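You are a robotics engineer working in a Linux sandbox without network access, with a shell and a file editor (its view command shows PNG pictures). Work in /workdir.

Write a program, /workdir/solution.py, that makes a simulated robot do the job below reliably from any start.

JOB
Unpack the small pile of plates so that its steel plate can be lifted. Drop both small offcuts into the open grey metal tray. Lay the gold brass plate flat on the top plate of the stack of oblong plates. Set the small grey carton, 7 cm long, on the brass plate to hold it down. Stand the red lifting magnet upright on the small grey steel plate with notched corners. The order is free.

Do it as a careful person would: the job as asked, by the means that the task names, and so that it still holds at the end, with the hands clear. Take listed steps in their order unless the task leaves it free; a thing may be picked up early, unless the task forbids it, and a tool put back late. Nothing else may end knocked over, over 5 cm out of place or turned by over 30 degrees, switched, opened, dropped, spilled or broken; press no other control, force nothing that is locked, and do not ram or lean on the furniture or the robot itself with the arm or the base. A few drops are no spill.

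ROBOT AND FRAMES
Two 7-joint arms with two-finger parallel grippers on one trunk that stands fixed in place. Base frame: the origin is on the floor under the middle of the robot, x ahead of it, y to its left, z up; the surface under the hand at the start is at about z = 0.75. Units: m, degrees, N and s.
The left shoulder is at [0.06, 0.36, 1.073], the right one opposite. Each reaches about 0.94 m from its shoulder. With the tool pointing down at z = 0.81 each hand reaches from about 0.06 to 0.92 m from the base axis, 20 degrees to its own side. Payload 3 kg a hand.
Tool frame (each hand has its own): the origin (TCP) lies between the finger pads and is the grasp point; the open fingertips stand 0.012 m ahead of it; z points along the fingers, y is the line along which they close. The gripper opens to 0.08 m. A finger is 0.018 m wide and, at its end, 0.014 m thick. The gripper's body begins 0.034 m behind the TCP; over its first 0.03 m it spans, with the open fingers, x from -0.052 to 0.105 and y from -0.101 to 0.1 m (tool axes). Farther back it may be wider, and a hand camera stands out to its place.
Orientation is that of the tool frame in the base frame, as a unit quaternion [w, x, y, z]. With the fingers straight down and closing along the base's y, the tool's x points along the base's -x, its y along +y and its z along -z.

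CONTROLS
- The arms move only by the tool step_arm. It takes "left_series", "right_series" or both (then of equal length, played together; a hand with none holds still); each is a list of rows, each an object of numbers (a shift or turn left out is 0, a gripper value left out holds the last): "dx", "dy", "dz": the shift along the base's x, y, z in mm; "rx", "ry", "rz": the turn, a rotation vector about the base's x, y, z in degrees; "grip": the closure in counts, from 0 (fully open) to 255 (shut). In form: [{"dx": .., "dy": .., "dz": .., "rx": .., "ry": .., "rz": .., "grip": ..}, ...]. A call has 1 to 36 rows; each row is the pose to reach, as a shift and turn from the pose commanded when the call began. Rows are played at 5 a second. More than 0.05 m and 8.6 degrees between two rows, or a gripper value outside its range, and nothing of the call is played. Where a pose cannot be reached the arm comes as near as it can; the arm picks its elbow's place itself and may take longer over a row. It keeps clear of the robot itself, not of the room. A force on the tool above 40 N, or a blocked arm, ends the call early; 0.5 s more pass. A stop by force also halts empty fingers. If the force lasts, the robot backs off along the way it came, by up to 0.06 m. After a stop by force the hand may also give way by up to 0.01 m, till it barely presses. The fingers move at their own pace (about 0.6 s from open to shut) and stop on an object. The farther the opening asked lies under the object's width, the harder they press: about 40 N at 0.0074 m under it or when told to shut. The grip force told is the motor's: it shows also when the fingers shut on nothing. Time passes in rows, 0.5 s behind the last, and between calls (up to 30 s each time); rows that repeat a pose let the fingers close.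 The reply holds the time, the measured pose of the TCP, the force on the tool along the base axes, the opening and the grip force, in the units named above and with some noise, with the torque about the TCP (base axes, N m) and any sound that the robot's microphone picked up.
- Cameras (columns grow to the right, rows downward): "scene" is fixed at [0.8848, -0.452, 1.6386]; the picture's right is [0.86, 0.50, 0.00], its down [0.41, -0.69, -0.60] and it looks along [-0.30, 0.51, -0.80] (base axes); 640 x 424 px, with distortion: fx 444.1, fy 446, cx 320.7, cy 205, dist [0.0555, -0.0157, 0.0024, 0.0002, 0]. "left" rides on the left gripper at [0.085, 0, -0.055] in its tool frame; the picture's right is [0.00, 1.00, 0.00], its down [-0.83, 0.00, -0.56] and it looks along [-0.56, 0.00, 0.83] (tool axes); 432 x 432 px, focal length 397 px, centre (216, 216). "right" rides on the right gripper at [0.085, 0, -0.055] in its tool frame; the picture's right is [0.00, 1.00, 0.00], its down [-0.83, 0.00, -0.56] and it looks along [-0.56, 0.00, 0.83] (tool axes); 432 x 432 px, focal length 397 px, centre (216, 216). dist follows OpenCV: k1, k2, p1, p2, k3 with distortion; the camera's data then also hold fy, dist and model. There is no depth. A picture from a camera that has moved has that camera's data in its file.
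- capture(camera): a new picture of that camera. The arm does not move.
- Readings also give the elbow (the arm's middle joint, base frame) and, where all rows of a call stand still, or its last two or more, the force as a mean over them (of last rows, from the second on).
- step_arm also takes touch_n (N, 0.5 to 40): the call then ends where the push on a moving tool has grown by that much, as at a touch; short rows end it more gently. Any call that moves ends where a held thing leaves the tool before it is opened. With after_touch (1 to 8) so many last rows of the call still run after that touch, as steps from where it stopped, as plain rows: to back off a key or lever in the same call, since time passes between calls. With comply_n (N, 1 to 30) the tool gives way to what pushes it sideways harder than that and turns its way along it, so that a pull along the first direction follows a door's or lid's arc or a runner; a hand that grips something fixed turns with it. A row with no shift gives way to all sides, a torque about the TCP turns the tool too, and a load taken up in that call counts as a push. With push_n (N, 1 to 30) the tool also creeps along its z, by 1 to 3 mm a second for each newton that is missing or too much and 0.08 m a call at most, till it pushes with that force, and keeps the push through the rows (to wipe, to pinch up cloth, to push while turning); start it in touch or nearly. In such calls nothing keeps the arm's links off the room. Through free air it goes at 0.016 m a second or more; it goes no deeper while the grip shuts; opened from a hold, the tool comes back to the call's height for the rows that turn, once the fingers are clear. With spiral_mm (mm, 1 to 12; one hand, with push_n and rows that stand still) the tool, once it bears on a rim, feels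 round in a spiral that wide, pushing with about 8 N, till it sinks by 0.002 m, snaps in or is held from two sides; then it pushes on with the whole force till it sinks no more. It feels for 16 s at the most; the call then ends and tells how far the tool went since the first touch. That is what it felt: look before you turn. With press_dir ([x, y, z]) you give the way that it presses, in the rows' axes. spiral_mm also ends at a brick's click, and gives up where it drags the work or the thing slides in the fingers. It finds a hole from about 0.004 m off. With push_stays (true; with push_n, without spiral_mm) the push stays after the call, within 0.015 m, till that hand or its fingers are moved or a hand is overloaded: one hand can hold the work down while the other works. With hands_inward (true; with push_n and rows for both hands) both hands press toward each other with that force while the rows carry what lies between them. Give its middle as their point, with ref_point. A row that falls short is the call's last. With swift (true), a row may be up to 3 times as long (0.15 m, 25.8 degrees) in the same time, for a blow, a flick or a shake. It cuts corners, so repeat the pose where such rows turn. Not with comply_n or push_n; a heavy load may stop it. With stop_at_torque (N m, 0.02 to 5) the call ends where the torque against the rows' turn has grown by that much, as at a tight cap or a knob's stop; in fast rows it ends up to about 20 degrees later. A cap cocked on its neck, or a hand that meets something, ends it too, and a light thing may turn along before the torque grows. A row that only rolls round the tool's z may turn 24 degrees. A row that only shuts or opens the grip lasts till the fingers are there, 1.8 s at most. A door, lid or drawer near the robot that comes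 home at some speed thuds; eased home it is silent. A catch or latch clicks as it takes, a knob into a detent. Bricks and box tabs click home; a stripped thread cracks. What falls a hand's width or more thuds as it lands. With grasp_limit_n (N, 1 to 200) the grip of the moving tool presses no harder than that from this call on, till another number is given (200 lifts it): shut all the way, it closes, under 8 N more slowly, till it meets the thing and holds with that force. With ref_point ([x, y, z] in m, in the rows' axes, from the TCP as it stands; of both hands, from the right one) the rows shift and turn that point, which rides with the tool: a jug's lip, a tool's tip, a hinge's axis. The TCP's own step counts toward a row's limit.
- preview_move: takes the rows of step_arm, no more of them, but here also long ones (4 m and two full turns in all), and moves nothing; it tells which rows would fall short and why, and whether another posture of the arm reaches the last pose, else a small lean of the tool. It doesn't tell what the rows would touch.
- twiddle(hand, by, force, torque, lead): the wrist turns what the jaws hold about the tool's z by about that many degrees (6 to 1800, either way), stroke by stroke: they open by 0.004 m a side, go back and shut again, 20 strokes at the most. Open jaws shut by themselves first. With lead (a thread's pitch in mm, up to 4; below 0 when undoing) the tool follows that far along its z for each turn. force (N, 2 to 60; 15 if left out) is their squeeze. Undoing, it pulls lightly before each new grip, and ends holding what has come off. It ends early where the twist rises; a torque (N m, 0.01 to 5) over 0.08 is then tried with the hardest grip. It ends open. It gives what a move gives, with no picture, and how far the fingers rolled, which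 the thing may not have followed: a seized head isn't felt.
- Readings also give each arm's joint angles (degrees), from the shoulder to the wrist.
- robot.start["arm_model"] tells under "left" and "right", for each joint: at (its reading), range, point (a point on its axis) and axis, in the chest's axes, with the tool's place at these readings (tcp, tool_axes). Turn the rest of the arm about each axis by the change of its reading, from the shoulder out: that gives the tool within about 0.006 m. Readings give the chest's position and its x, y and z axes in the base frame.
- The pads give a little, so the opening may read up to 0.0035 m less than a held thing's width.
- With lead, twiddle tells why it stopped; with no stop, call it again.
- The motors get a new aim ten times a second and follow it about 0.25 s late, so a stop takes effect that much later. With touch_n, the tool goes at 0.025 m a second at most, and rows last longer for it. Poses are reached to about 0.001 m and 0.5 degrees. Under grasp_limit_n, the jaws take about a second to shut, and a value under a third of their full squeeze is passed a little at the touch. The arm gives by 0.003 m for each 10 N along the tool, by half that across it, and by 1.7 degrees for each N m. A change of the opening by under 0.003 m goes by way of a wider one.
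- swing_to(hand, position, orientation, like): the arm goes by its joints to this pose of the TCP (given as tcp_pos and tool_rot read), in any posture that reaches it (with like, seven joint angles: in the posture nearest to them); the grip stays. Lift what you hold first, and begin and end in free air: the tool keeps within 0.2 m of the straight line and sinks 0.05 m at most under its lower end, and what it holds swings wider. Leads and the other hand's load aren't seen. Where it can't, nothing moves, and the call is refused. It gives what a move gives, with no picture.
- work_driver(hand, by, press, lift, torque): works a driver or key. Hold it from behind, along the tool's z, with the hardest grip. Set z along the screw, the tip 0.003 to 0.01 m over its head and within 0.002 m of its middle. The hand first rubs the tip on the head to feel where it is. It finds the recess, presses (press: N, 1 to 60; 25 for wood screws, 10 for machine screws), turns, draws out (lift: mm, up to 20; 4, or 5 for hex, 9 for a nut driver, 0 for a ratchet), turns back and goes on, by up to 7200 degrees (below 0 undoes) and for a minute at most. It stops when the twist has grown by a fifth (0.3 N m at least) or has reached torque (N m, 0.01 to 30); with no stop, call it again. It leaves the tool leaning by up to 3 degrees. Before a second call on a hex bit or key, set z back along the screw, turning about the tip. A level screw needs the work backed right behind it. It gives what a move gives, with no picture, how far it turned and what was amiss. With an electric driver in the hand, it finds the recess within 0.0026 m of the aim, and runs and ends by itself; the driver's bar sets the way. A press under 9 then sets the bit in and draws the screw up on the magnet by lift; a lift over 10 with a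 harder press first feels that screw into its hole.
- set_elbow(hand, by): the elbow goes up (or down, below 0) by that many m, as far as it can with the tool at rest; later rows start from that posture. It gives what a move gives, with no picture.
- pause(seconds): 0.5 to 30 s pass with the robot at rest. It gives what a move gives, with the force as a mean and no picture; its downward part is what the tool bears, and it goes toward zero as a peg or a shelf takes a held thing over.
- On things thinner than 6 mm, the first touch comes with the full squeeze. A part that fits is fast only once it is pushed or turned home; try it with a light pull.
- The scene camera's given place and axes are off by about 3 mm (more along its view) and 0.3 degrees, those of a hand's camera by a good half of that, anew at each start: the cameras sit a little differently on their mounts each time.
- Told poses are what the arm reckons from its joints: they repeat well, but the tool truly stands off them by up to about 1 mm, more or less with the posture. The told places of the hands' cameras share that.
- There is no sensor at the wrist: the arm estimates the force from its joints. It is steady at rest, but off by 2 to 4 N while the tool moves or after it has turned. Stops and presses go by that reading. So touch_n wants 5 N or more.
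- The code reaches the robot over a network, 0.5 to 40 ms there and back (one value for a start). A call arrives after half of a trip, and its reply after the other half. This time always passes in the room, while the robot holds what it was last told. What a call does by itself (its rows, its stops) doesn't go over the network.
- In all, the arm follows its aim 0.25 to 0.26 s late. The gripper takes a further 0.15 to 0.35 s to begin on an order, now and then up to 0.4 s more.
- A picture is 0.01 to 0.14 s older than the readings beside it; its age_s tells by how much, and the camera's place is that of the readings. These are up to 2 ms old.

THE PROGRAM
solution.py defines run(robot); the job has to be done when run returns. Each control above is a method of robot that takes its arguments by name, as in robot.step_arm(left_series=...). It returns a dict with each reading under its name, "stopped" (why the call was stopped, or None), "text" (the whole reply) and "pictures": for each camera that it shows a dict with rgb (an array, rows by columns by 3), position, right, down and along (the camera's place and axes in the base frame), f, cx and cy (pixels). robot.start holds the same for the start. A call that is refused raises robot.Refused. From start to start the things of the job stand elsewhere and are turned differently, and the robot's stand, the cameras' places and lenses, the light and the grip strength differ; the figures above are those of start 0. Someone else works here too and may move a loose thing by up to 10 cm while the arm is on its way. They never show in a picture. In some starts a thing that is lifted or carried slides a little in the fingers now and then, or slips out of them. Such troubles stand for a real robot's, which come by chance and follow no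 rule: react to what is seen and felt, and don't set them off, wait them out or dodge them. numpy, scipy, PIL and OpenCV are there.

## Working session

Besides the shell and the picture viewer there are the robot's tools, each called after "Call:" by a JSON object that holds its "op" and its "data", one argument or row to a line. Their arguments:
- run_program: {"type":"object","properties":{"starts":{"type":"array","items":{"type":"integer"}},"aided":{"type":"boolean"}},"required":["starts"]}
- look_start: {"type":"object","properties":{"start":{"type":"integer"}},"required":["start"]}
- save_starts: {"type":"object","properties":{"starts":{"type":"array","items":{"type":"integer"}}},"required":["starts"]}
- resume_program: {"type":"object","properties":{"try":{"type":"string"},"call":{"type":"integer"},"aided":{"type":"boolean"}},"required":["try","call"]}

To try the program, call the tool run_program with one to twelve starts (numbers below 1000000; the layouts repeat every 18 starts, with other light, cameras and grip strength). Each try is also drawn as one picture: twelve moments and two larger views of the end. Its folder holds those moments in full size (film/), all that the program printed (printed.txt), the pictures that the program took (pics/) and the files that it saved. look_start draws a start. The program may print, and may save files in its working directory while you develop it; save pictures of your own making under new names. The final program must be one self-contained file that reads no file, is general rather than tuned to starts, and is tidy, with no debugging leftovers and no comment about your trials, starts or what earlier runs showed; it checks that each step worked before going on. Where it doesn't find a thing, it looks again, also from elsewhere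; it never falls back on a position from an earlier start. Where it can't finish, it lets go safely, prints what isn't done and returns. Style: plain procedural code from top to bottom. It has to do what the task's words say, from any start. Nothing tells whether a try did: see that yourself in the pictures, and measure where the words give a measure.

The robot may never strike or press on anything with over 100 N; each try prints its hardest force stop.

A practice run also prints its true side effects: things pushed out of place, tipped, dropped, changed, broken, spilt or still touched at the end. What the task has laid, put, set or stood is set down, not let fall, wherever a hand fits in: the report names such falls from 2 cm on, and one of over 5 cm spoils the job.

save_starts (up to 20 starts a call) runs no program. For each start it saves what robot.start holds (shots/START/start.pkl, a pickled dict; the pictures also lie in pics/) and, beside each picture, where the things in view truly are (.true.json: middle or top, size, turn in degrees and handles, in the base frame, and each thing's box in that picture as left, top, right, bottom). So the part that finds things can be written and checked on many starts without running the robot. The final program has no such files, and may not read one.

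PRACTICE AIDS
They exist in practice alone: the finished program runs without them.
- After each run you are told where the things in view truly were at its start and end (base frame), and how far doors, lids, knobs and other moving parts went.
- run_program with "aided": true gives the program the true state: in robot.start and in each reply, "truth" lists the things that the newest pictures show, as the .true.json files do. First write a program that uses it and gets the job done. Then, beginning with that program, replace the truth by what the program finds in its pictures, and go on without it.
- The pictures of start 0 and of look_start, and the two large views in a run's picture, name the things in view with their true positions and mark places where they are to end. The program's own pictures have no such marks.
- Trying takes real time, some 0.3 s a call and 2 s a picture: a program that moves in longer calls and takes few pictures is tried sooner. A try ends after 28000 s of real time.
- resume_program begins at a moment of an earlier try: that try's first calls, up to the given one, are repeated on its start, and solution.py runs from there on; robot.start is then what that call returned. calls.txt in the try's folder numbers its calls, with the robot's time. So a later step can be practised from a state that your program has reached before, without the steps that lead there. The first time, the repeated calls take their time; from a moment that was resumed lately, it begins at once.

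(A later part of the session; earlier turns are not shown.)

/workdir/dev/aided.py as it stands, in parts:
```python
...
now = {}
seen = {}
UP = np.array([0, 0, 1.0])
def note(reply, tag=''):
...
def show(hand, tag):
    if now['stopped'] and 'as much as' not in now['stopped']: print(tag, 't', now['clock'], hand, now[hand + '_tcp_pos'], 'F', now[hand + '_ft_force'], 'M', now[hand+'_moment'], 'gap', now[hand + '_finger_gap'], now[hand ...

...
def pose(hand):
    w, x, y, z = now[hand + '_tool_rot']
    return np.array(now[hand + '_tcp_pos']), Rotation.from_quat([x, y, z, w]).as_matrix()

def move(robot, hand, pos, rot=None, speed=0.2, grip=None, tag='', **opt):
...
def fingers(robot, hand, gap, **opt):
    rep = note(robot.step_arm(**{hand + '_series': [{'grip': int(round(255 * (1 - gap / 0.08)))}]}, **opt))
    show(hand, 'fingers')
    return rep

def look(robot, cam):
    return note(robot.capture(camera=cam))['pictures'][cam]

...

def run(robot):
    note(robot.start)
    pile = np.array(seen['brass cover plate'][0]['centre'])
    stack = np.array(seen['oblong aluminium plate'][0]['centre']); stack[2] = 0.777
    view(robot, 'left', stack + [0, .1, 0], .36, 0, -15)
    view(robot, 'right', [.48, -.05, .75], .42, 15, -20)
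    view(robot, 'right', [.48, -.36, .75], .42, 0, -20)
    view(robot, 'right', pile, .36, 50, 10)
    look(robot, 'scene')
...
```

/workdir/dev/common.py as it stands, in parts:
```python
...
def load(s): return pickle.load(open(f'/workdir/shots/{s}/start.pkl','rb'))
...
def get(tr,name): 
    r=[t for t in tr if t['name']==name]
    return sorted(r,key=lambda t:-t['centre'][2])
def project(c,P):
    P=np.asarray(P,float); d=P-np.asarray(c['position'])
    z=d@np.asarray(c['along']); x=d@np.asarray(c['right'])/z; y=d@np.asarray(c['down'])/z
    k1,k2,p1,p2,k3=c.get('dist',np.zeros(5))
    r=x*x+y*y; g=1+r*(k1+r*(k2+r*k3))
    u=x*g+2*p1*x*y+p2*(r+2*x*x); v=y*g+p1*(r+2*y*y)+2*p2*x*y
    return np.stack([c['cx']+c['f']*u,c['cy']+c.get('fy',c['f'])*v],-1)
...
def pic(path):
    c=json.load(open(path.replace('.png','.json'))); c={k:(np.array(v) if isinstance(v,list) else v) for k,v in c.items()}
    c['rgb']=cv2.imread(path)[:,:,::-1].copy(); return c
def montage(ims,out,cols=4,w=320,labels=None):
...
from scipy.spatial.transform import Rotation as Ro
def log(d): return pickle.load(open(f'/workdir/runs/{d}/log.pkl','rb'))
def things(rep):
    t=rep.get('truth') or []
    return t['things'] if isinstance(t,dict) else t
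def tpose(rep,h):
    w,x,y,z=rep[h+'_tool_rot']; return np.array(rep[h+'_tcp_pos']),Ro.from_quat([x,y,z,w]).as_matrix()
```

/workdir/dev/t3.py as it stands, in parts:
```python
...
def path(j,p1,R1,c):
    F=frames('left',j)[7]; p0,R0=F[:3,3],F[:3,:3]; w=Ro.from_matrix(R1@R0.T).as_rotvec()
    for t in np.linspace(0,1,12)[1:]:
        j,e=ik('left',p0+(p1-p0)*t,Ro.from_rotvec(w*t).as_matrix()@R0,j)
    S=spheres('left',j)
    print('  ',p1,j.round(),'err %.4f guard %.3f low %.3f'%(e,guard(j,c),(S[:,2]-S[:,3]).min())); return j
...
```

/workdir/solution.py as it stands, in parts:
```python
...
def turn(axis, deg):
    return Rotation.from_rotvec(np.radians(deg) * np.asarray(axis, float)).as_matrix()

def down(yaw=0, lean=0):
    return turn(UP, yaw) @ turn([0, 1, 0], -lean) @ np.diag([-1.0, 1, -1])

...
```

```bash
cd /workdir/dev; python3 - <<'E'
s=open('common.py').read()
s=s.replace("def log(d): return pickle.load(open(f'/workdir/runs/{d}/log.pkl','rb'))","""def log(d):
    L=pickle.load(open(f'/workdir/runs/{d}/log.pkl','rb')); cur={}
    for e in L:
        cur={**cur,**e['rep']}; e['rep']=cur
    return L""")
open('common.py','w').write(s)
E
python3 t5.py | sed 's/  */ /g'
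```

```text
== start 2
 23 aluminium [-0. -0. 11.] 0; 27 aluminium [-1. -0. 11.] 1; 29 aluminium [-0. -0. 11.] 0; 42 aluminium [ 0. 0. 11.] 0; 46 aluminium [ 0. -0. 11.] 1; 48 aluminium [ 0. -0. 11.] 0; 60 brass cov [ 1. 0. 64.] 11; 61 LOST brass cover plate F 24.7 at [0.715 0.379 0.979]
 lies [0.717, 0.283, 0.777] 1.0 0
 88 small car [ 1. -1. -0.] 1; 108 small car [ 1. 0. -0.] 0; 128 lifting m [ -0. -12. 61.] 10; 130 lifting m [ -1. -12. 62.] 10; 147 lifting m [ 1. -10. 63.] 11; 149 lifting m [ 1. -10. 62.] 12; 166 lifting m [ -0. -11. 62.] 11; 168 lifting m [ 0. -11. 62.] 11; 185 lifting m [ 0. -13. 60.] 9; 187 lifting m [ -0. -13. 61.] 9;
== start 3
 23 aluminium [-0. 0. 11.] 0; 27 aluminium [-1. -0. 11.] 0; 29 aluminium [-0. -0. 11.] 0; 42 aluminium [-1. 1. 11.] 0; 46 aluminium [ 0. -0. 11.] 0; 48 aluminium [ 0. 0. 11.] 0; 60 brass cov [ 1. -1. 63.] 11; 63 brass cov [-0. 0. 62.] 36; 64 brass cov [ 1. 0. 62.] 36; 65 brass cov [ 1. 0. 62.] 36; 85 LOST small carton F 23.2 at [ 0.73 -0.2 0.95]
 lies [0.73, -0.2, 0.909] -90.0 0
 103 small car [ 1. 0. -1.] 0; 123 small car [-0. -0. -1.] 1; 143 lifting m [ 1. -9. 63.] 12; 145 lifting m [ 0. -10. 63.] 12; 162 lifting m [-1. -9. 62.] 11; 164 lifting m [-1. -9. 62.] 11; 181 lifting m [ 1. -10. 62.] 11; 183 lifting m [ -0. -10. 62.] 11; 200 lifting m [ -1. -11. 61.] 10; 202 lifting m [ -1. -12. 61.] 10;
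== start 5
 23 aluminium [-0. -1. 11.] 0; 27 aluminium [-0. -1. 11.] 0; 29 aluminium [-0. -0. 11.] 0; 42 aluminium [-0. -0. 11.] 0; 46 aluminium [ 0. -0. 13.] 0; 48 aluminium [ 0. -0. 13.] 0; 60 brass cov [-0. -0. 63.] 12; 63 brass cov [-1. -0. 62.] 36; 64 brass cov [-1. -0. 62.] 36; 65 brass cov [-1. -0. 62.] 36; 88 small car [ 1. 0. -1.] 1; 108 small car [-0. -1. -1.] 0; 127 LOST lifting magnet F 45.5 at [ 0.501 -0.413 1. ]
 lies [0.5, -0.401, 0.818] -171.0 0
 144 lifting m [-0. 22. 56.] 1; 146 lifting m [ 0. 21. 56.] 0;
== start 7
 23 aluminium [-0. -1. 11.] 1; 27 aluminium [-1. 0. 14.] 1; 29 aluminium [-0. 0. 13.] 2; 42 aluminium [-0. -0. 11.] 0; 46 aluminium [-1. -0. 14.] 1; 48 aluminium [-1. -0. 13.] 1; 60 brass cov [-0. 1. 63.] 11; 63 brass cov [-1. 0. 63.] 36; 64 brass cov [-1. 0. 63.] 36; 65 brass cov [-1. 0. 63.] 36; 88 small car [-0. -1. -1.] 0; 136 small car [-1. -0. -0.] 0; 155 LOST lifting magnet F 21.1 at [ 0.386 -0.199 1. ]
 lies [0.387, -0.207, 0.818] 143.0 0
 172 lifting m [-0. 9. 65.] 11; 174 lifting m [-0. 10. 72.] 11; 191 lifting m [-0. 8. 64.] 13; 193 lifting m [-0. 8. 65.] 13; 210 lifting m [-1. 10. 62.] 11; 212 lifting m [-1. 10. 62.] 11;
== start 8
 23 aluminium [ 0. 0. 12.] 0; 25 LOST aluminium offcut F 28.1 at [0.597 0.126 0.931]
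 lies [0.526, 0.123, 0.751] 89.0 180
 38 aluminium [-1. -0. 11.] 0; 41 LOST aluminium offcut F 27.7 at [0.508 0.072 0.931]
 lies [0.526, 0.123, 0.751] 89.0 180
 55 aluminium [-0. -1. 9.] 5; 59 aluminium [-0. -1. 9.] 6; 61 aluminium [ 0. -0. 13.] 6; 74 aluminium [-0. 1. 11.] 180; 78 aluminium [-1. 0. 11.] 180; 80 aluminium [-0. -1. 32.] 178; 92 brass cov [-1. 0. 63.] 11; 95 brass cov [-1. 0. 62.] 36; 96 brass cov [-1. 0. 62.] 36; 97 brass cov [-1. 0. 62.] 36; 135 small car [-0. 1. -0.] 0; 214 lifting m [-24. -86. 266.] 82;
== start 9
 23 aluminium [-0. 1. 10.] 0; 25 LOST aluminium offcut F 41.7 at [0.549 0.15 0.93 ]
 lies [0.538, 0.149, 0.751] 40.0 0
 38 aluminium [-0. 1. 10.] 0; 42 aluminium [ 0. 0. 10.] 0; 44 aluminium [ 0. 1. 10.] 0; 57 aluminium [ 0. 1. 10.] 0; 61 aluminium [ 0. 0. 10.] 0; 63 aluminium [ 0. 1. 10.] 1; 75 brass cov [ 0. 0. 64.] 12; 78 brass cov [ 2. 1. 64.] 36; 79 brass cov [ 2. 1. 64.] 36; 80 brass cov [ 2. 1. 64.] 36; 103 small car [ 1. 0. -0.] 0; 123 small car [ 1. 1. -1.] 0; 142 LOST lifting magnet F 42.0 at [ 0.551 -0.359 1.041]
 lies [0.57, -0.439, 0.774] -169.0 82

== start 10
 23 aluminium [ 0. -0. 12.] 0; 27 aluminium [ 0. -0. 11.] 0; 29 aluminium [ 0. -0. 11.] 0; 42 aluminium [-0. 0. 12.] 0; 56 aluminium [ 0. -0. 13.] 0; 60 aluminium [ 0. -0. 15.] 16; 62 aluminium [ 1. 0. 16.] 21; 74 brass cov [ 0. 0. 63.] 11; 77 brass cov [ 0. 0. 64.] 36; 78 brass cov [ 0. 0. 64.] 36; 79 brass cov [ 0. 0. 64.] 36; 100 LOST small carton F 30.8 at [ 0.648 -0.089 0.951]
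 lies [0.739, -0.166, 0.909] -98.0 0
 118 small car [ 1. 1. -1.] 0; 138 small car [ 0. 0. -0.] 0; 158 lifting m [ 1. -12. 62.] 9; 160 lifting m [ 0. -11. 62.] 10; 177 lifting m [ 1. -11. 61.] 9; 179 lifting m [ 0. -11. 61.] 9; 196 lifting m [ -1. -11. 61.] 9; 198 lifting m [ -1. -11. 61.] 9; 215 lifting m [ 0. -12. 61.] 10; 217 lifting m [ 1. -11. 61.] 9;
1 [(1, -8), (12, 2), (16, 8), (20, 9), (22, 8), (25, 11), (28, 17), (31, 14), (35, -6), (39, -6), (41, -6), (44, 9), (47, 16), (50, 13), (54, 4), (56, 11), (59, 11), (62, -12), (67, -12), (69, -12), (71, -2), (73, -3), (97, 50), (100, 50), (104, 50), (106, 49), (109, 19)]
7 [(1, -8), (12, 3), (16, 8), (20, 8), (22, 8), (25, 13), (28, 15), (31, 13), (35, 3), (39, 3), (41, 3), (44, 12), (47, 14), (50, 12), (54, 8), (56, 14), (59, 15), (62, -8), (67, -9), (69, -9), (71, 1), (73, 0), (97, 50), (100, 50), (104, 49), (106, 48)]
5 [(1, -9), (12, 2), (16, 8), (20, 9), (22, 8), (25, 8), (28, 30), (31, 25), (35, 0), (39, 0), (41, 0), (44, 9), (47, 31), (50, 26), (54, -9), (56, 0), (59, 0), (62, -25), (67, -25), (69, -25), (71, -16), (73, -17), (97, 19), (100, 18), (104, 21), (106, 0), (109, -1)]
```

```bash
cd /workdir/dev; python3 -c "
from common import *
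for s,rg in ((9,range(136,144)),(2,range(55,62))):
    L=log(f'003_start{s}'); h='right' if s==9 else 'left'
    for i in rg: print(s,i,L[i]['name'],L[i]['rep']['clock'],L[i]['rep'][h+'_tcp_pos'],L[i]['rep'][h+'_finger_gap'])
"
python3 - <<'E'
s=open('aided.py').read()
head=s[:s.index('def run(robot)')].replace("if now['stopped'] and 'as much as' not in now['stopped']: print(","print(").replace(", 'J', now[hand + '_joint angles'], now['stopped'], list(now['pictures'])",", (now['stopped'] or '')[:60]")
head+='''
def tell(n):
    print('   TRUE', [[t[k] for k in ('centre', 'yaw', 'tilt', 'foot_top_z')] for t in seen.get(n, [])])
'''
open('head.py','w').write(head)
E
cat head.py - > ../solution.py <<'E'
def run(robot):
    note(robot.start)
    p, R = pose('right')
    for dz in (.008, .014, .020):
        move(robot, 'right', p - UP * dz, R, touch_n=8)
        fingers(robot, 'right', 0)
        if dz < .02: fingers(robot, 'right', .04)
    look(robot, 'right')
    for k in range(1, 4):
        move(robot, 'right', p + UP * .055 * k, R, speed=.1)
        look(robot, 'right'); tell('lifting magnet')
    note(robot.pause(seconds=5)); look(robot, 'right'); tell('lifting magnet')
E
```

```text
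9 136 capture 142.9 [0.5199, -0.3606, 0.9561] 0.0797
9 137 step_arm 143.8 [0.5505, -0.359, 0.9095] 0.0797
9 138 capture 143.8 [0.5505, -0.359, 0.9095] 0.0797
9 139 step_arm 145.7 [0.5493, -0.3589, 0.8751] 0.0797
9 140 capture 145.7 [0.5493, -0.3589, 0.8751] 0.0797
9 141 step_arm 147.2 [0.5493, -0.3594, 0.875] 0.0206
9 142 step_arm 149.9 [0.5506, -0.3587, 1.0407] 0.0
9 143 capture 149.9 [0.5506, -0.3587, 1.0407] 0.0
2 55 step_arm 55.7 [0.7299, -0.0972, 0.9314] 0.0239
2 56 step_arm 57.8 [0.7302, -0.1369, 0.9325] 0.0239
2 57 capture 57.8 [0.7302, -0.1369, 0.9325] 0.0239
2 58 step_arm 59.0 [0.7304, -0.137, 0.9352] 0.0028
2 59 step_arm 60.5 [0.7297, -0.1365, 0.9793] 0.0008
2 60 capture 60.5 [0.7297, -0.1365, 0.9793] 0.0008
2 61 step_arm 65.7 [0.7153, 0.3787, 0.9793] 0.0
```

Call:
{"op": "resume_program", "data": {
  "try": "003_start9",
  "call": 139,
  "aided": true
}}

```text
start 9: the program ran to its end; ended at 163 s after 17 calls; force stops 0; side effects: magnet is still touched; picture: runs/004_start9/film.png
truly, at the start (base frame, m): aluminium offcut middle [0.742, 0.167, 0.778], turned 46.0 degrees; scrap tray middle [0.483, -0.088, 0.77], turned -93.0 degrees; aluminium offcut middle [0.816, 0.401, 0.778], turned -64.0 degrees; brass cover plate middle [0.78, -0.15, 0.932], turned 0.0 degrees; oblong aluminium plate middle [0.766, 0.377, 0.775], turned -90.0 degrees; lifting magnet middle [0.549, -0.337, 0.818], turned -178.0 degrees; steel cover plate middle [0.78, -0.15, 0.886], turned -90.0 degrees; lifting magnet switch middle [0.549, -0.324, 0.809], turned to 0.0 degrees (shut 0.0, open 90.0); square carton middle [0.78, -0.15, 0.862], turned -90.0 degrees; tall tool case middle [0.78, -0.15, 0.795], turned -90.0 degrees
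truly, at the end (base frame, m): aluminium offcut middle [0.483, -0.087, 0.758], turned 40.0 degrees; scrap tray middle [0.483, -0.088, 0.77], turned -93.0 degrees; aluminium offcut middle [0.483, -0.087, 0.755], turned -139.0 degrees; brass cover plate middle [0.765, 0.377, 0.777], turned 0.0 degrees; oblong aluminium plate middle [0.766, 0.377, 0.775], turned -90.0 degrees; small carton middle [0.764, 0.378, 0.8], turned 180.0 degrees; lifting magnet middle [0.549, -0.354, 0.996], turned -179.0 degrees; steel cover plate middle [0.78, -0.15, 0.886], turned -90.0 degrees; lifting magnet switch middle [0.549, -0.343, 0.984], turned to 0.0 degrees (shut 0.0, open 90.0); oblong aluminium plate middle [0.766, 0.377, 0.772], turned -90.0 degrees; oblong aluminium plate middle [0.766, 0.376, 0.769], turned -90.0 degrees; oblong aluminium plate middle [0.766, 0.377, 0.766], turned -90.0 degrees; oblong aluminium plate middle [0.766, 0.376, 0.763], turned -90.0 degrees; oblong aluminium plate middle [0.766, 0.377, 0.76], turned -90.0 degrees; oblong aluminium plate middle [0.767, 0.377, 0.757], turned -90.0 degrees; oblong aluminium plate middle [0.766, 0.377, 0.754], turned -90.0 degrees
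truly, parts that move: lifting magnet switch turns from 0 (shut) to 90 (open) degrees: 0 at the start, 0 to 0 on the way, 0 at the end; suction lifter lever turns from 0 (shut) to 55 (open) degrees: -0 at the start, -0 to -0 on the way, -0 at the end
 err 0.6 t 146.5 right [0.5494, -0.359, 0.8666] F [0.2, 1.0, -1.1] M [0.1, -0.03, 0.05] gap 0.0797 0.0 
fingers t 148.0 right [0.5493, -0.3594, 0.8664] F [-0.9, -0.8, -0.7] M [0.2, -0.07, 0.07] gap 0.0199 42.4 
fingers t 148.9 right [0.5493, -0.3593, 0.8665] F [-0.3, 1.2, 0.0] M [0.09, -0.03, 0.04] gap 0.0398 0.1 
 err 0.8 t 149.6 right [0.5492, -0.3586, 0.8619] F [1.6, -1.3, -1.0] M [0.11, 0.23, -0.04] gap 0.0398 0.0 
fingers t 150.9 right [0.549, -0.3587, 0.8604] F [0.1, -0.5, -3.9] M [-0.13, 0.04, -0.08] gap 0.0 32.4 
fingers t 152.2 right [0.5501, -0.3588, 0.8597] F [1.9, -0.8, -6.7] M [0.23, 0.05, -0.02] gap 0.0398 0.0 
 err 1.8 t 152.9 right [0.5492, -0.359, 0.857] F [-1.2, 0.9, -0.5] M [-0.08, -0.09, -0.06] gap 0.0401 0.1 
fingers t 154.0 right [0.5497, -0.36, 0.8593] F [-1.8, -1.7, 5.3] M [-0.12, -0.16, -0.02] gap 0.0 32.6 
 err 4.7 t 155.3 right [0.5481, -0.3579, 0.9258] F [-1.0, 0.3, -9.0] M [0.06, -0.07, -0.15] gap 0.0 32.6 
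   TRUE [[[0.548, -0.353, 0.881], -179.0, 17, [0.807, 0.955]]]
 err 1.1 t 156.4 right [0.5502, -0.3591, 0.9845] F [-2.2, 0.9, -8.2] M [-0.36, -0.11, -0.04] gap 0.0 32.0 
   TRUE [[[0.55, -0.354, 0.94], -179.0, 16, [0.866, 1.014]]]
 err 0.7 t 157.6 right [0.5493, -0.3588, 1.0409] F [-1.6, 1.1, -9.7] M [-0.17, 0.01, -0.1] gap 0.0 32.8 
   TRUE [[[0.55, -0.354, 0.996], -179.0, 17, [0.922, 1.07]]]
   TRUE [[[0.549, -0.354, 0.996], -179.0, 16, [0.922, 1.07]]]
```

```bash
cd /workdir/dev; ls ../runs/004_start9/pics ../runs/004_start9/film | tail -30 | tr '\n' ' '; python3 -c "
from common import *
fs=sorted(glob.glob('../runs/004_start9/pics/*right.png'))[-5:]
f=sorted(glob.glob('../runs/004_start9/film/*.png'))
ims=[pic(fs[0])['rgb'],pic(fs[-1])['rgb'],cv2.imread(f[11])[:220,:220,::-1],pic('../runs/003_start9/pics/143_right.png')['rgb']]
montage(ims,'o.png',4,380)
"
```

```text
../runs/004_start9/film: 00_0s.png 01_14s.png 02_31s.png 03_42s.png 04_55s.png 05_69s.png 06_86s.png 07_97s.png 08_109s.png 09_125s.png 10_146s.png 11_163s.png  ../runs/004_start9/pics: 172_right.json 172_right.png 175_right.json 175_right.png 177_right.json 177_right.png 179_right.json 179_right.png 181_right.json 181_right.png Traceback (most recent call last):
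  File "<string>", line 5, in <module>
    ims=[pic(fs[0])['rgb'],pic(fs[-1])['rgb'],cv2.imread(f[11])[:220,:220,::-1],pic('../runs/003_start9/pics/143_right.png')['rgb']]
                                                                                ~~~^^^^^^^^^^^^^^^^^^^^^^^^^^^^^^^^^^^^^^^^^
  File "/workdir/dev/common.py", line 26, in pic
    c=json.load(open(path.replace('.png','.json'))); c={k:(np.array(v) if isinstance(v,list) else v) for k,v in c.items()}
                ~~~~^^^^^^^^^^^^^^^^^^^^^^^^^^^^^^
FileNotFoundError: [Errno 2] No such file or directory: '../runs/003_start9/pics/143_right.json'
```

View /workdir/dev/o.png

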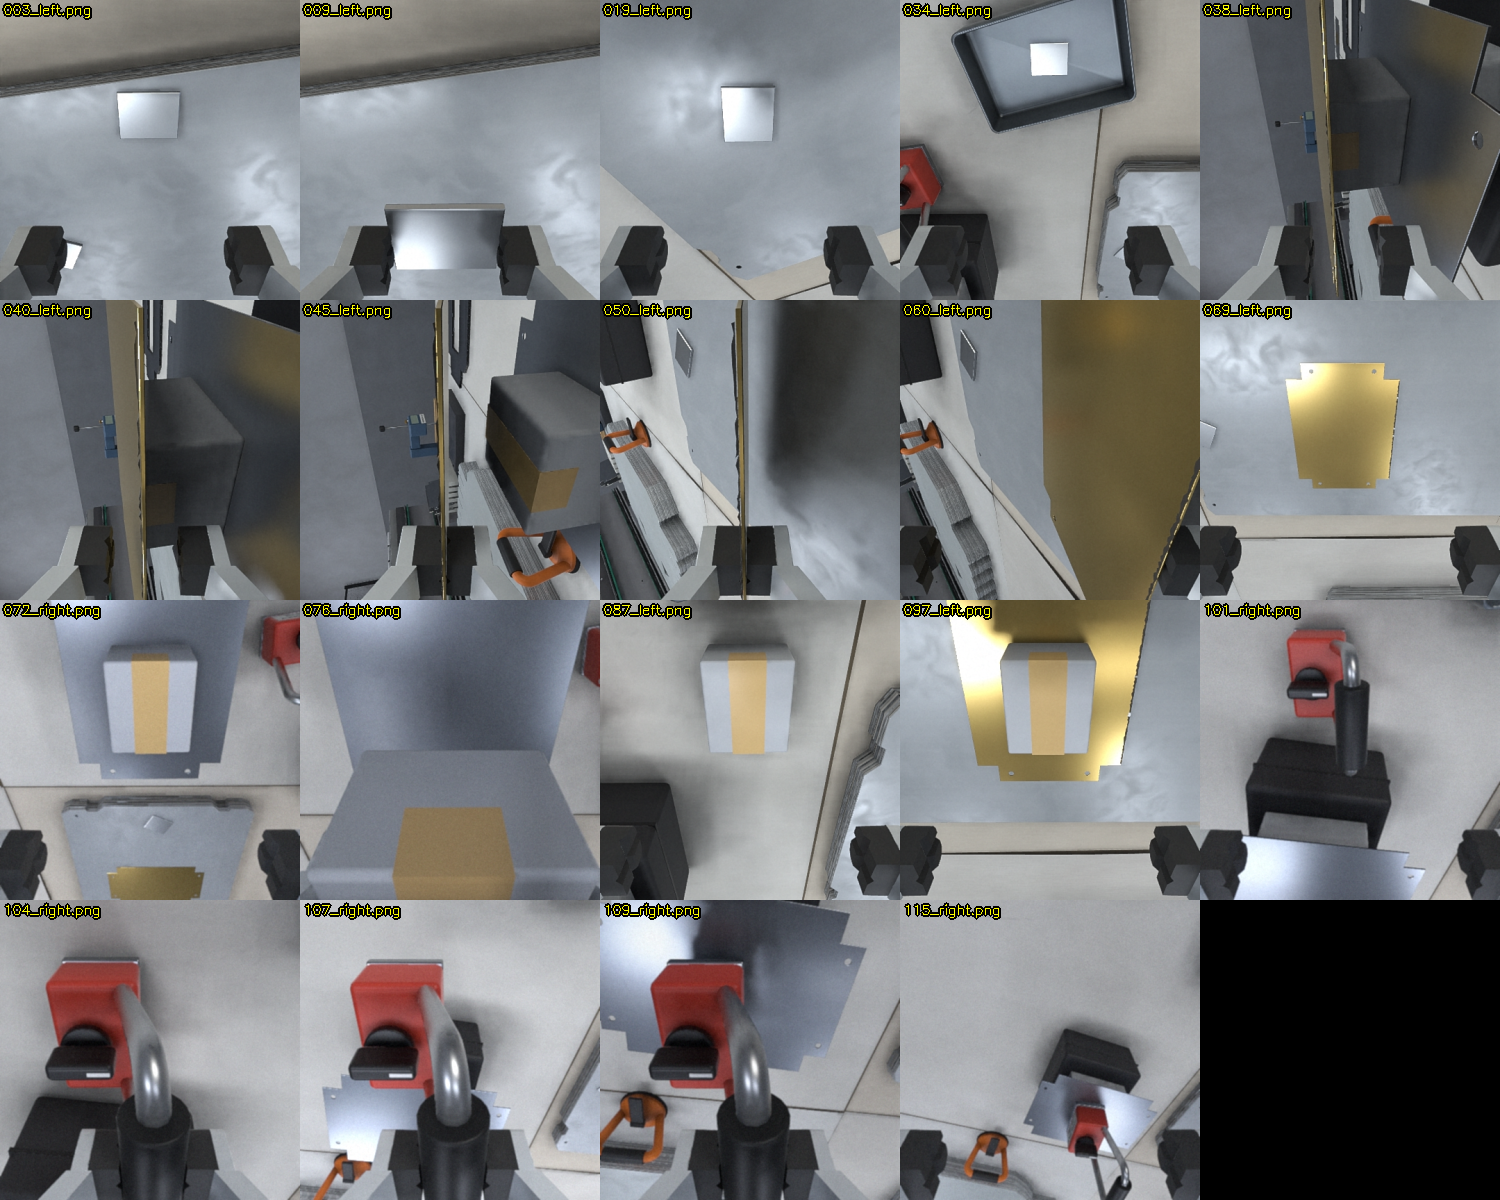

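```bash
cd /workdir/dev; cat >> common.py <<'E'
def shots(d):
    """[(call, camera, picture path, log entry)] of a logged run"""
    L=log(d); fs=sorted((f for f in glob.glob(f'/workdir/runs/{d}/pics/*.png') if not os.path.basename(f).startswith('000_')),key=lambda f:int(os.path.basename(f).split('_')[0]))
    caps=[(i,e) for i,e in enumerate(L) if e['name']=='capture']
    assert len(caps)==len(fs),(len(caps),len(fs))
    return [(i,e['kw']['camera'],f,e) for (i,e),f in zip(caps,fs)]
E
rm -f o.png; python3 -c "
from common import *
fs=sorted(glob.glob('../runs/004_start9/pics/*right.png'))[-5:]
f=sorted(glob.glob('../runs/004_start9/film/*.png'))
S=shots('003_start9'); print([(i,os.path.basename(p)) for i,c,p,e in S[-5:]])
ims=[pic(fs[0])['rgb'],pic(fs[-1])['rgb'],cv2.imread(f[11])[:220,:220,::-1],pic([p for i,c,p,e in S if i==143][0])['rgb']]
montage(ims,'o.png',4,380)
"
```

```text
[(140, '160_right.png'), (143, '164_right.png'), (147, '168_right.png'), (148, '169_scene.png'), (149, '170_scene.png')]
```

View /workdir/dev/o.png

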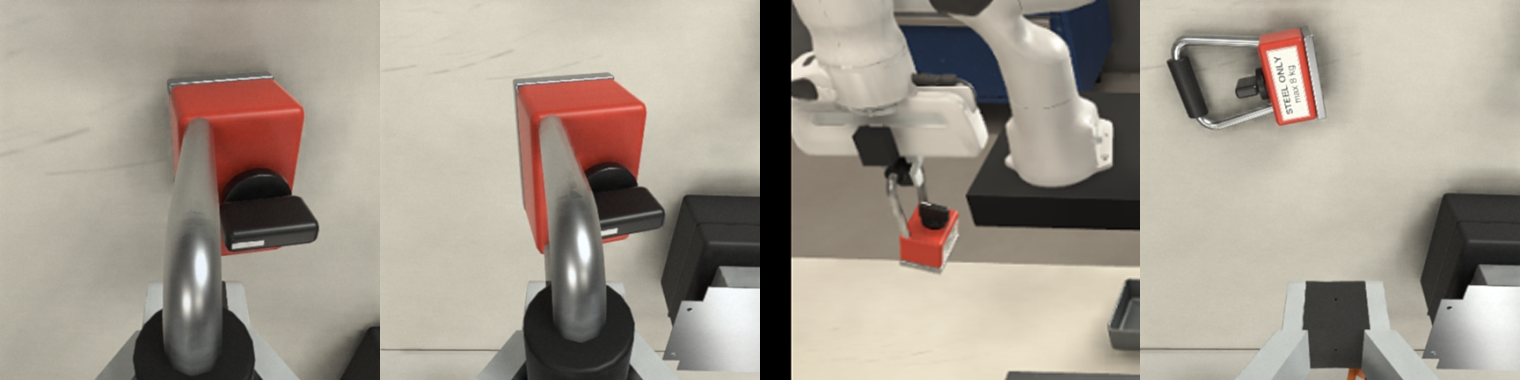

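```bash
cd /workdir/dev; cat head.py - > ../solution.py <<'E'
def rel(robot):
    look(robot, 'scene'); p, R = pose('left'); t = seen['brass cover plate'][0]
    print('   in hand', ((t['centre'] - p) @ R * 1000).round(), t['tilt'], t['yaw'])
def run(robot):
    note(robot.start)
    p, R = pose('left')
    L = turn([1, 0, 0], -93) @ down(0)
    move(robot, 'left', p + [0, .016, .03], L, speed=.05); rel(robot)
    edge = np.array([.716, .267, .777])
    move(robot, 'left', edge + [0, .133, .125], L, speed=.12); rel(robot)
    for th in (12, 24, 33):
        Rr = turn([1, 0, 0], -90 + th) @ down(0)
        q = edge - Rr[:, 2] * .133; q[2] = max(q[2] + .006, .777 + .015 + .101 * np.cos(np.radians(th)) - .034 * np.sin(np.radians(th)))
        move(robot, 'left', q, Rr, speed=.1); rel(robot); print(now['left_joint angles'])
E
```

```text
(no output)
```

Call:
{"op": "resume_program", "data": {
  "try": "003_start2",
  "call": 58,
  "aided": true
}}

```text
start 2: the program ran to its end; ended at 69 s after 10 calls; force stops 0; side effects: cover brass is still touched; cover brass doesn't lie flat; picture: runs/005_start2/film.png
truly, at the start (base frame, m): aluminium offcut middle [0.711, 0.129, 0.778], turned -53.0 degrees; scrap tray middle [0.44, -0.096, 0.77], turned -156.0 degrees; aluminium offcut middle [0.814, 0.273, 0.778], turned 46.0 degrees; brass cover plate middle [0.73, -0.2, 0.932], turned 0.0 degrees; oblong aluminium plate middle [0.715, 0.327, 0.775], turned -90.0 degrees; lifting magnet middle [0.467, -0.51, 0.818], turned -25.0 degrees; steel cover plate middle [0.73, -0.2, 0.886], turned -90.0 degrees; tall tool case middle [0.73, -0.2, 0.795], turned -90.0 degrees
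truly, at the end (base frame, m): aluminium offcut middle [0.44, -0.096, 0.755], turned -51.0 degrees; scrap tray middle [0.44, -0.096, 0.77], turned -156.0 degrees; aluminium offcut middle [0.44, -0.096, 0.758], turned 40.0 degrees; brass cover plate middle [0.716, 0.326, 0.823], turned 0.0 degrees; oblong aluminium plate middle [0.715, 0.327, 0.775], turned -90.0 degrees; small carton middle [0.73, -0.2, 0.909], turned -90.0 degrees; lifting magnet middle [0.467, -0.51, 0.818], turned -25.0 degrees; steel cover plate middle [0.73, -0.2, 0.886], turned -90.0 degrees; oblong aluminium plate middle [0.716, 0.327, 0.772], turned -90.0 degrees; oblong aluminium plate middle [0.716, 0.326, 0.769], turned -90.0 degrees; oblong aluminium plate middle [0.716, 0.328, 0.766], turned -90.0 degrees; oblong aluminium plate middle [0.716, 0.326, 0.763], turned -90.0 degrees; oblong aluminium plate middle [0.716, 0.327, 0.76], turned -90.0 degrees; oblong aluminium plate middle [0.717, 0.328, 0.757], turned -90.0 degrees; oblong aluminium plate middle [0.716, 0.327, 0.754], turned -90.0 degrees; oblong aluminium plate middle [0.716, 0.326, 0.751], turned -90.0 degrees
truly, parts that move: lifting magnet switch turns from 0 (shut) to 90 (open) degrees: 0 at the start, 0 to 0 on the way, 0 at the end; suction lifter lever turns from 0 (shut) to 55 (open) degrees: -0 at the start, -0 to -0 on the way, -0 at the end
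 err 3.2 t 60.5 left [0.7304, -0.1204, 0.962] F [1.5, -1.9, -2.0] M [0.02, -0.16, -0.26] gap 0.0008 25.3 
   in hand [ 0.  1. 64.] 2 0.0
 err 0.7 t 65.4 left [0.7154, 0.3997, 0.902] F [0.3, -2.3, -1.1] M [0.12, -0.21, -0.23] gap 0.0008 25.2 
   in hand [ 0. -0. 64.] 2 0.0
 err 1.2 t 66.5 left [0.717, 0.3978, 0.8839] F [-1.1, 0.4, -1.4] M [0.04, -0.04, -0.07] gap 0.0008 24.7 
   in hand [ 1.  0. 63.] 12 0.0
[-35.6, 55.7, 20.8, 80.9, 53.0, 87.5, -42.7]
 err 1.4 t 67.8 left [0.716, 0.3874, 0.8713] F [-0.5, -1.2, -1.0] M [0.14, -0.08, -0.21] gap 0.0008 24.8 
   in hand [ 1. -0. 63.] 24 0.0
[-31.3, 49.9, 18.0, 86.5, 49.2, 78.1, -42.4]
 err 1.2 t 68.8 left [0.716, 0.3795, 0.8574] F [0.5, 0.2, -1.2] M [0.21, -0.28, -0.24] gap 0.0008 24.8 
   in hand [ 0.  0. 64.] 33 0.0
[-27.6, 46.9, 16.1, 90.0, 46.2, 70.7, -41.4]
```

```bash
cd /workdir/dev; cat > data.py <<'E'
from common import *
def dataset(pattern='003_start*'):
    out=[]
    for d in sorted(glob.glob('/workdir/runs/'+pattern)):
        d=os.path.basename(d); known={}
        for t in things(log(d)[0]['rep']): known.setdefault(t['name'],[]).append(t)
        for i,cam,f,e in shots(d):
            tr=things(e['rep'])
            for n in set(t['name'] for t in tr): known[n]=get(tr,n)
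            out.append(dict(run=d,call=i,cam=cam,file=f,truth=tr,known=dict(known),rep=e['rep']))
    return out
E
cat > t6.py <<'E'
from data import *
D=dataset(); print(len(D)); print(D[3]['truth'][1])
def avg(name,dz,half,res,maxd=.45):
    n=int(half/res); a=np.arange(-n,n+1)*res; U,V=np.meshgrid(a,a); acc=[]
    for d in D:
        if d['cam']=='scene' and maxd<1: continue
        for t in get(d['truth'],name)[:1]:
            if t['tilt']>1: continue
            c=json.load(open(d['file'].replace('png','json')))
            ctr=np.array([*t['centre'][:2],t['foot_top_z'][0]+dz]); uv=project(c,ctr)
            if np.linalg.norm(ctr-c['position'])>maxd or (ctr-c['position'])@np.array(c['along'])<.05 or uv.min()<80 or uv[1]>300 or uv[0]>350+200*(maxd>1): continue
            c=pic(d['file']); y=np.radians(t['yaw'])
            P=ctr+U[...,None]*[np.cos(y),np.sin(y),0]+V[...,None]*[-np.sin(y),np.cos(y),0]
            uv=project(c,P).astype(np.float32); acc.append(cv2.remap(c['rgb'],uv[...,0],uv[...,1],cv2.INTER_LINEAR))
    im=np.median(acc[::max(1,len(acc)//40)],0).astype(np.uint8); print(name,len(acc))
    step=int(round((.01 if half<.2 else .05)/res))
    for k in range(n%step,2*n+1,step): im[k,::4]=(0,255,0); im[::4,k]=(0,255,0)
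    im[n,:]=im[:,n]=(0,255,255)
    return im
montage([avg('lifting magnet',.046,.06,.00025),avg('lifting magnet',.125,.06,.00025),avg('small carton',.045,.06,.00025,.3),avg('scrap tray',.04,.12,.0005,.5),avg('oblong aluminium plate',.003,.3,.00125,2),avg('aluminium offcut',.003,.03,.000125,.2)],'o.png',3,481)
E
python3 t6.py
```

```text
841
{'name': 'scrap tray', 'centre': [0.37, 0.164, 0.77], 'size': [0.16, 0.11, 0.04], 'yaw': 171.0, 'tilt': 0, 'foot_top_z': [0.75, 0.79]}
lifting magnet 151
lifting magnet 108
small carton 121
scrap tray 63
oblong aluminium plate 190
aluminium offcut 26
```

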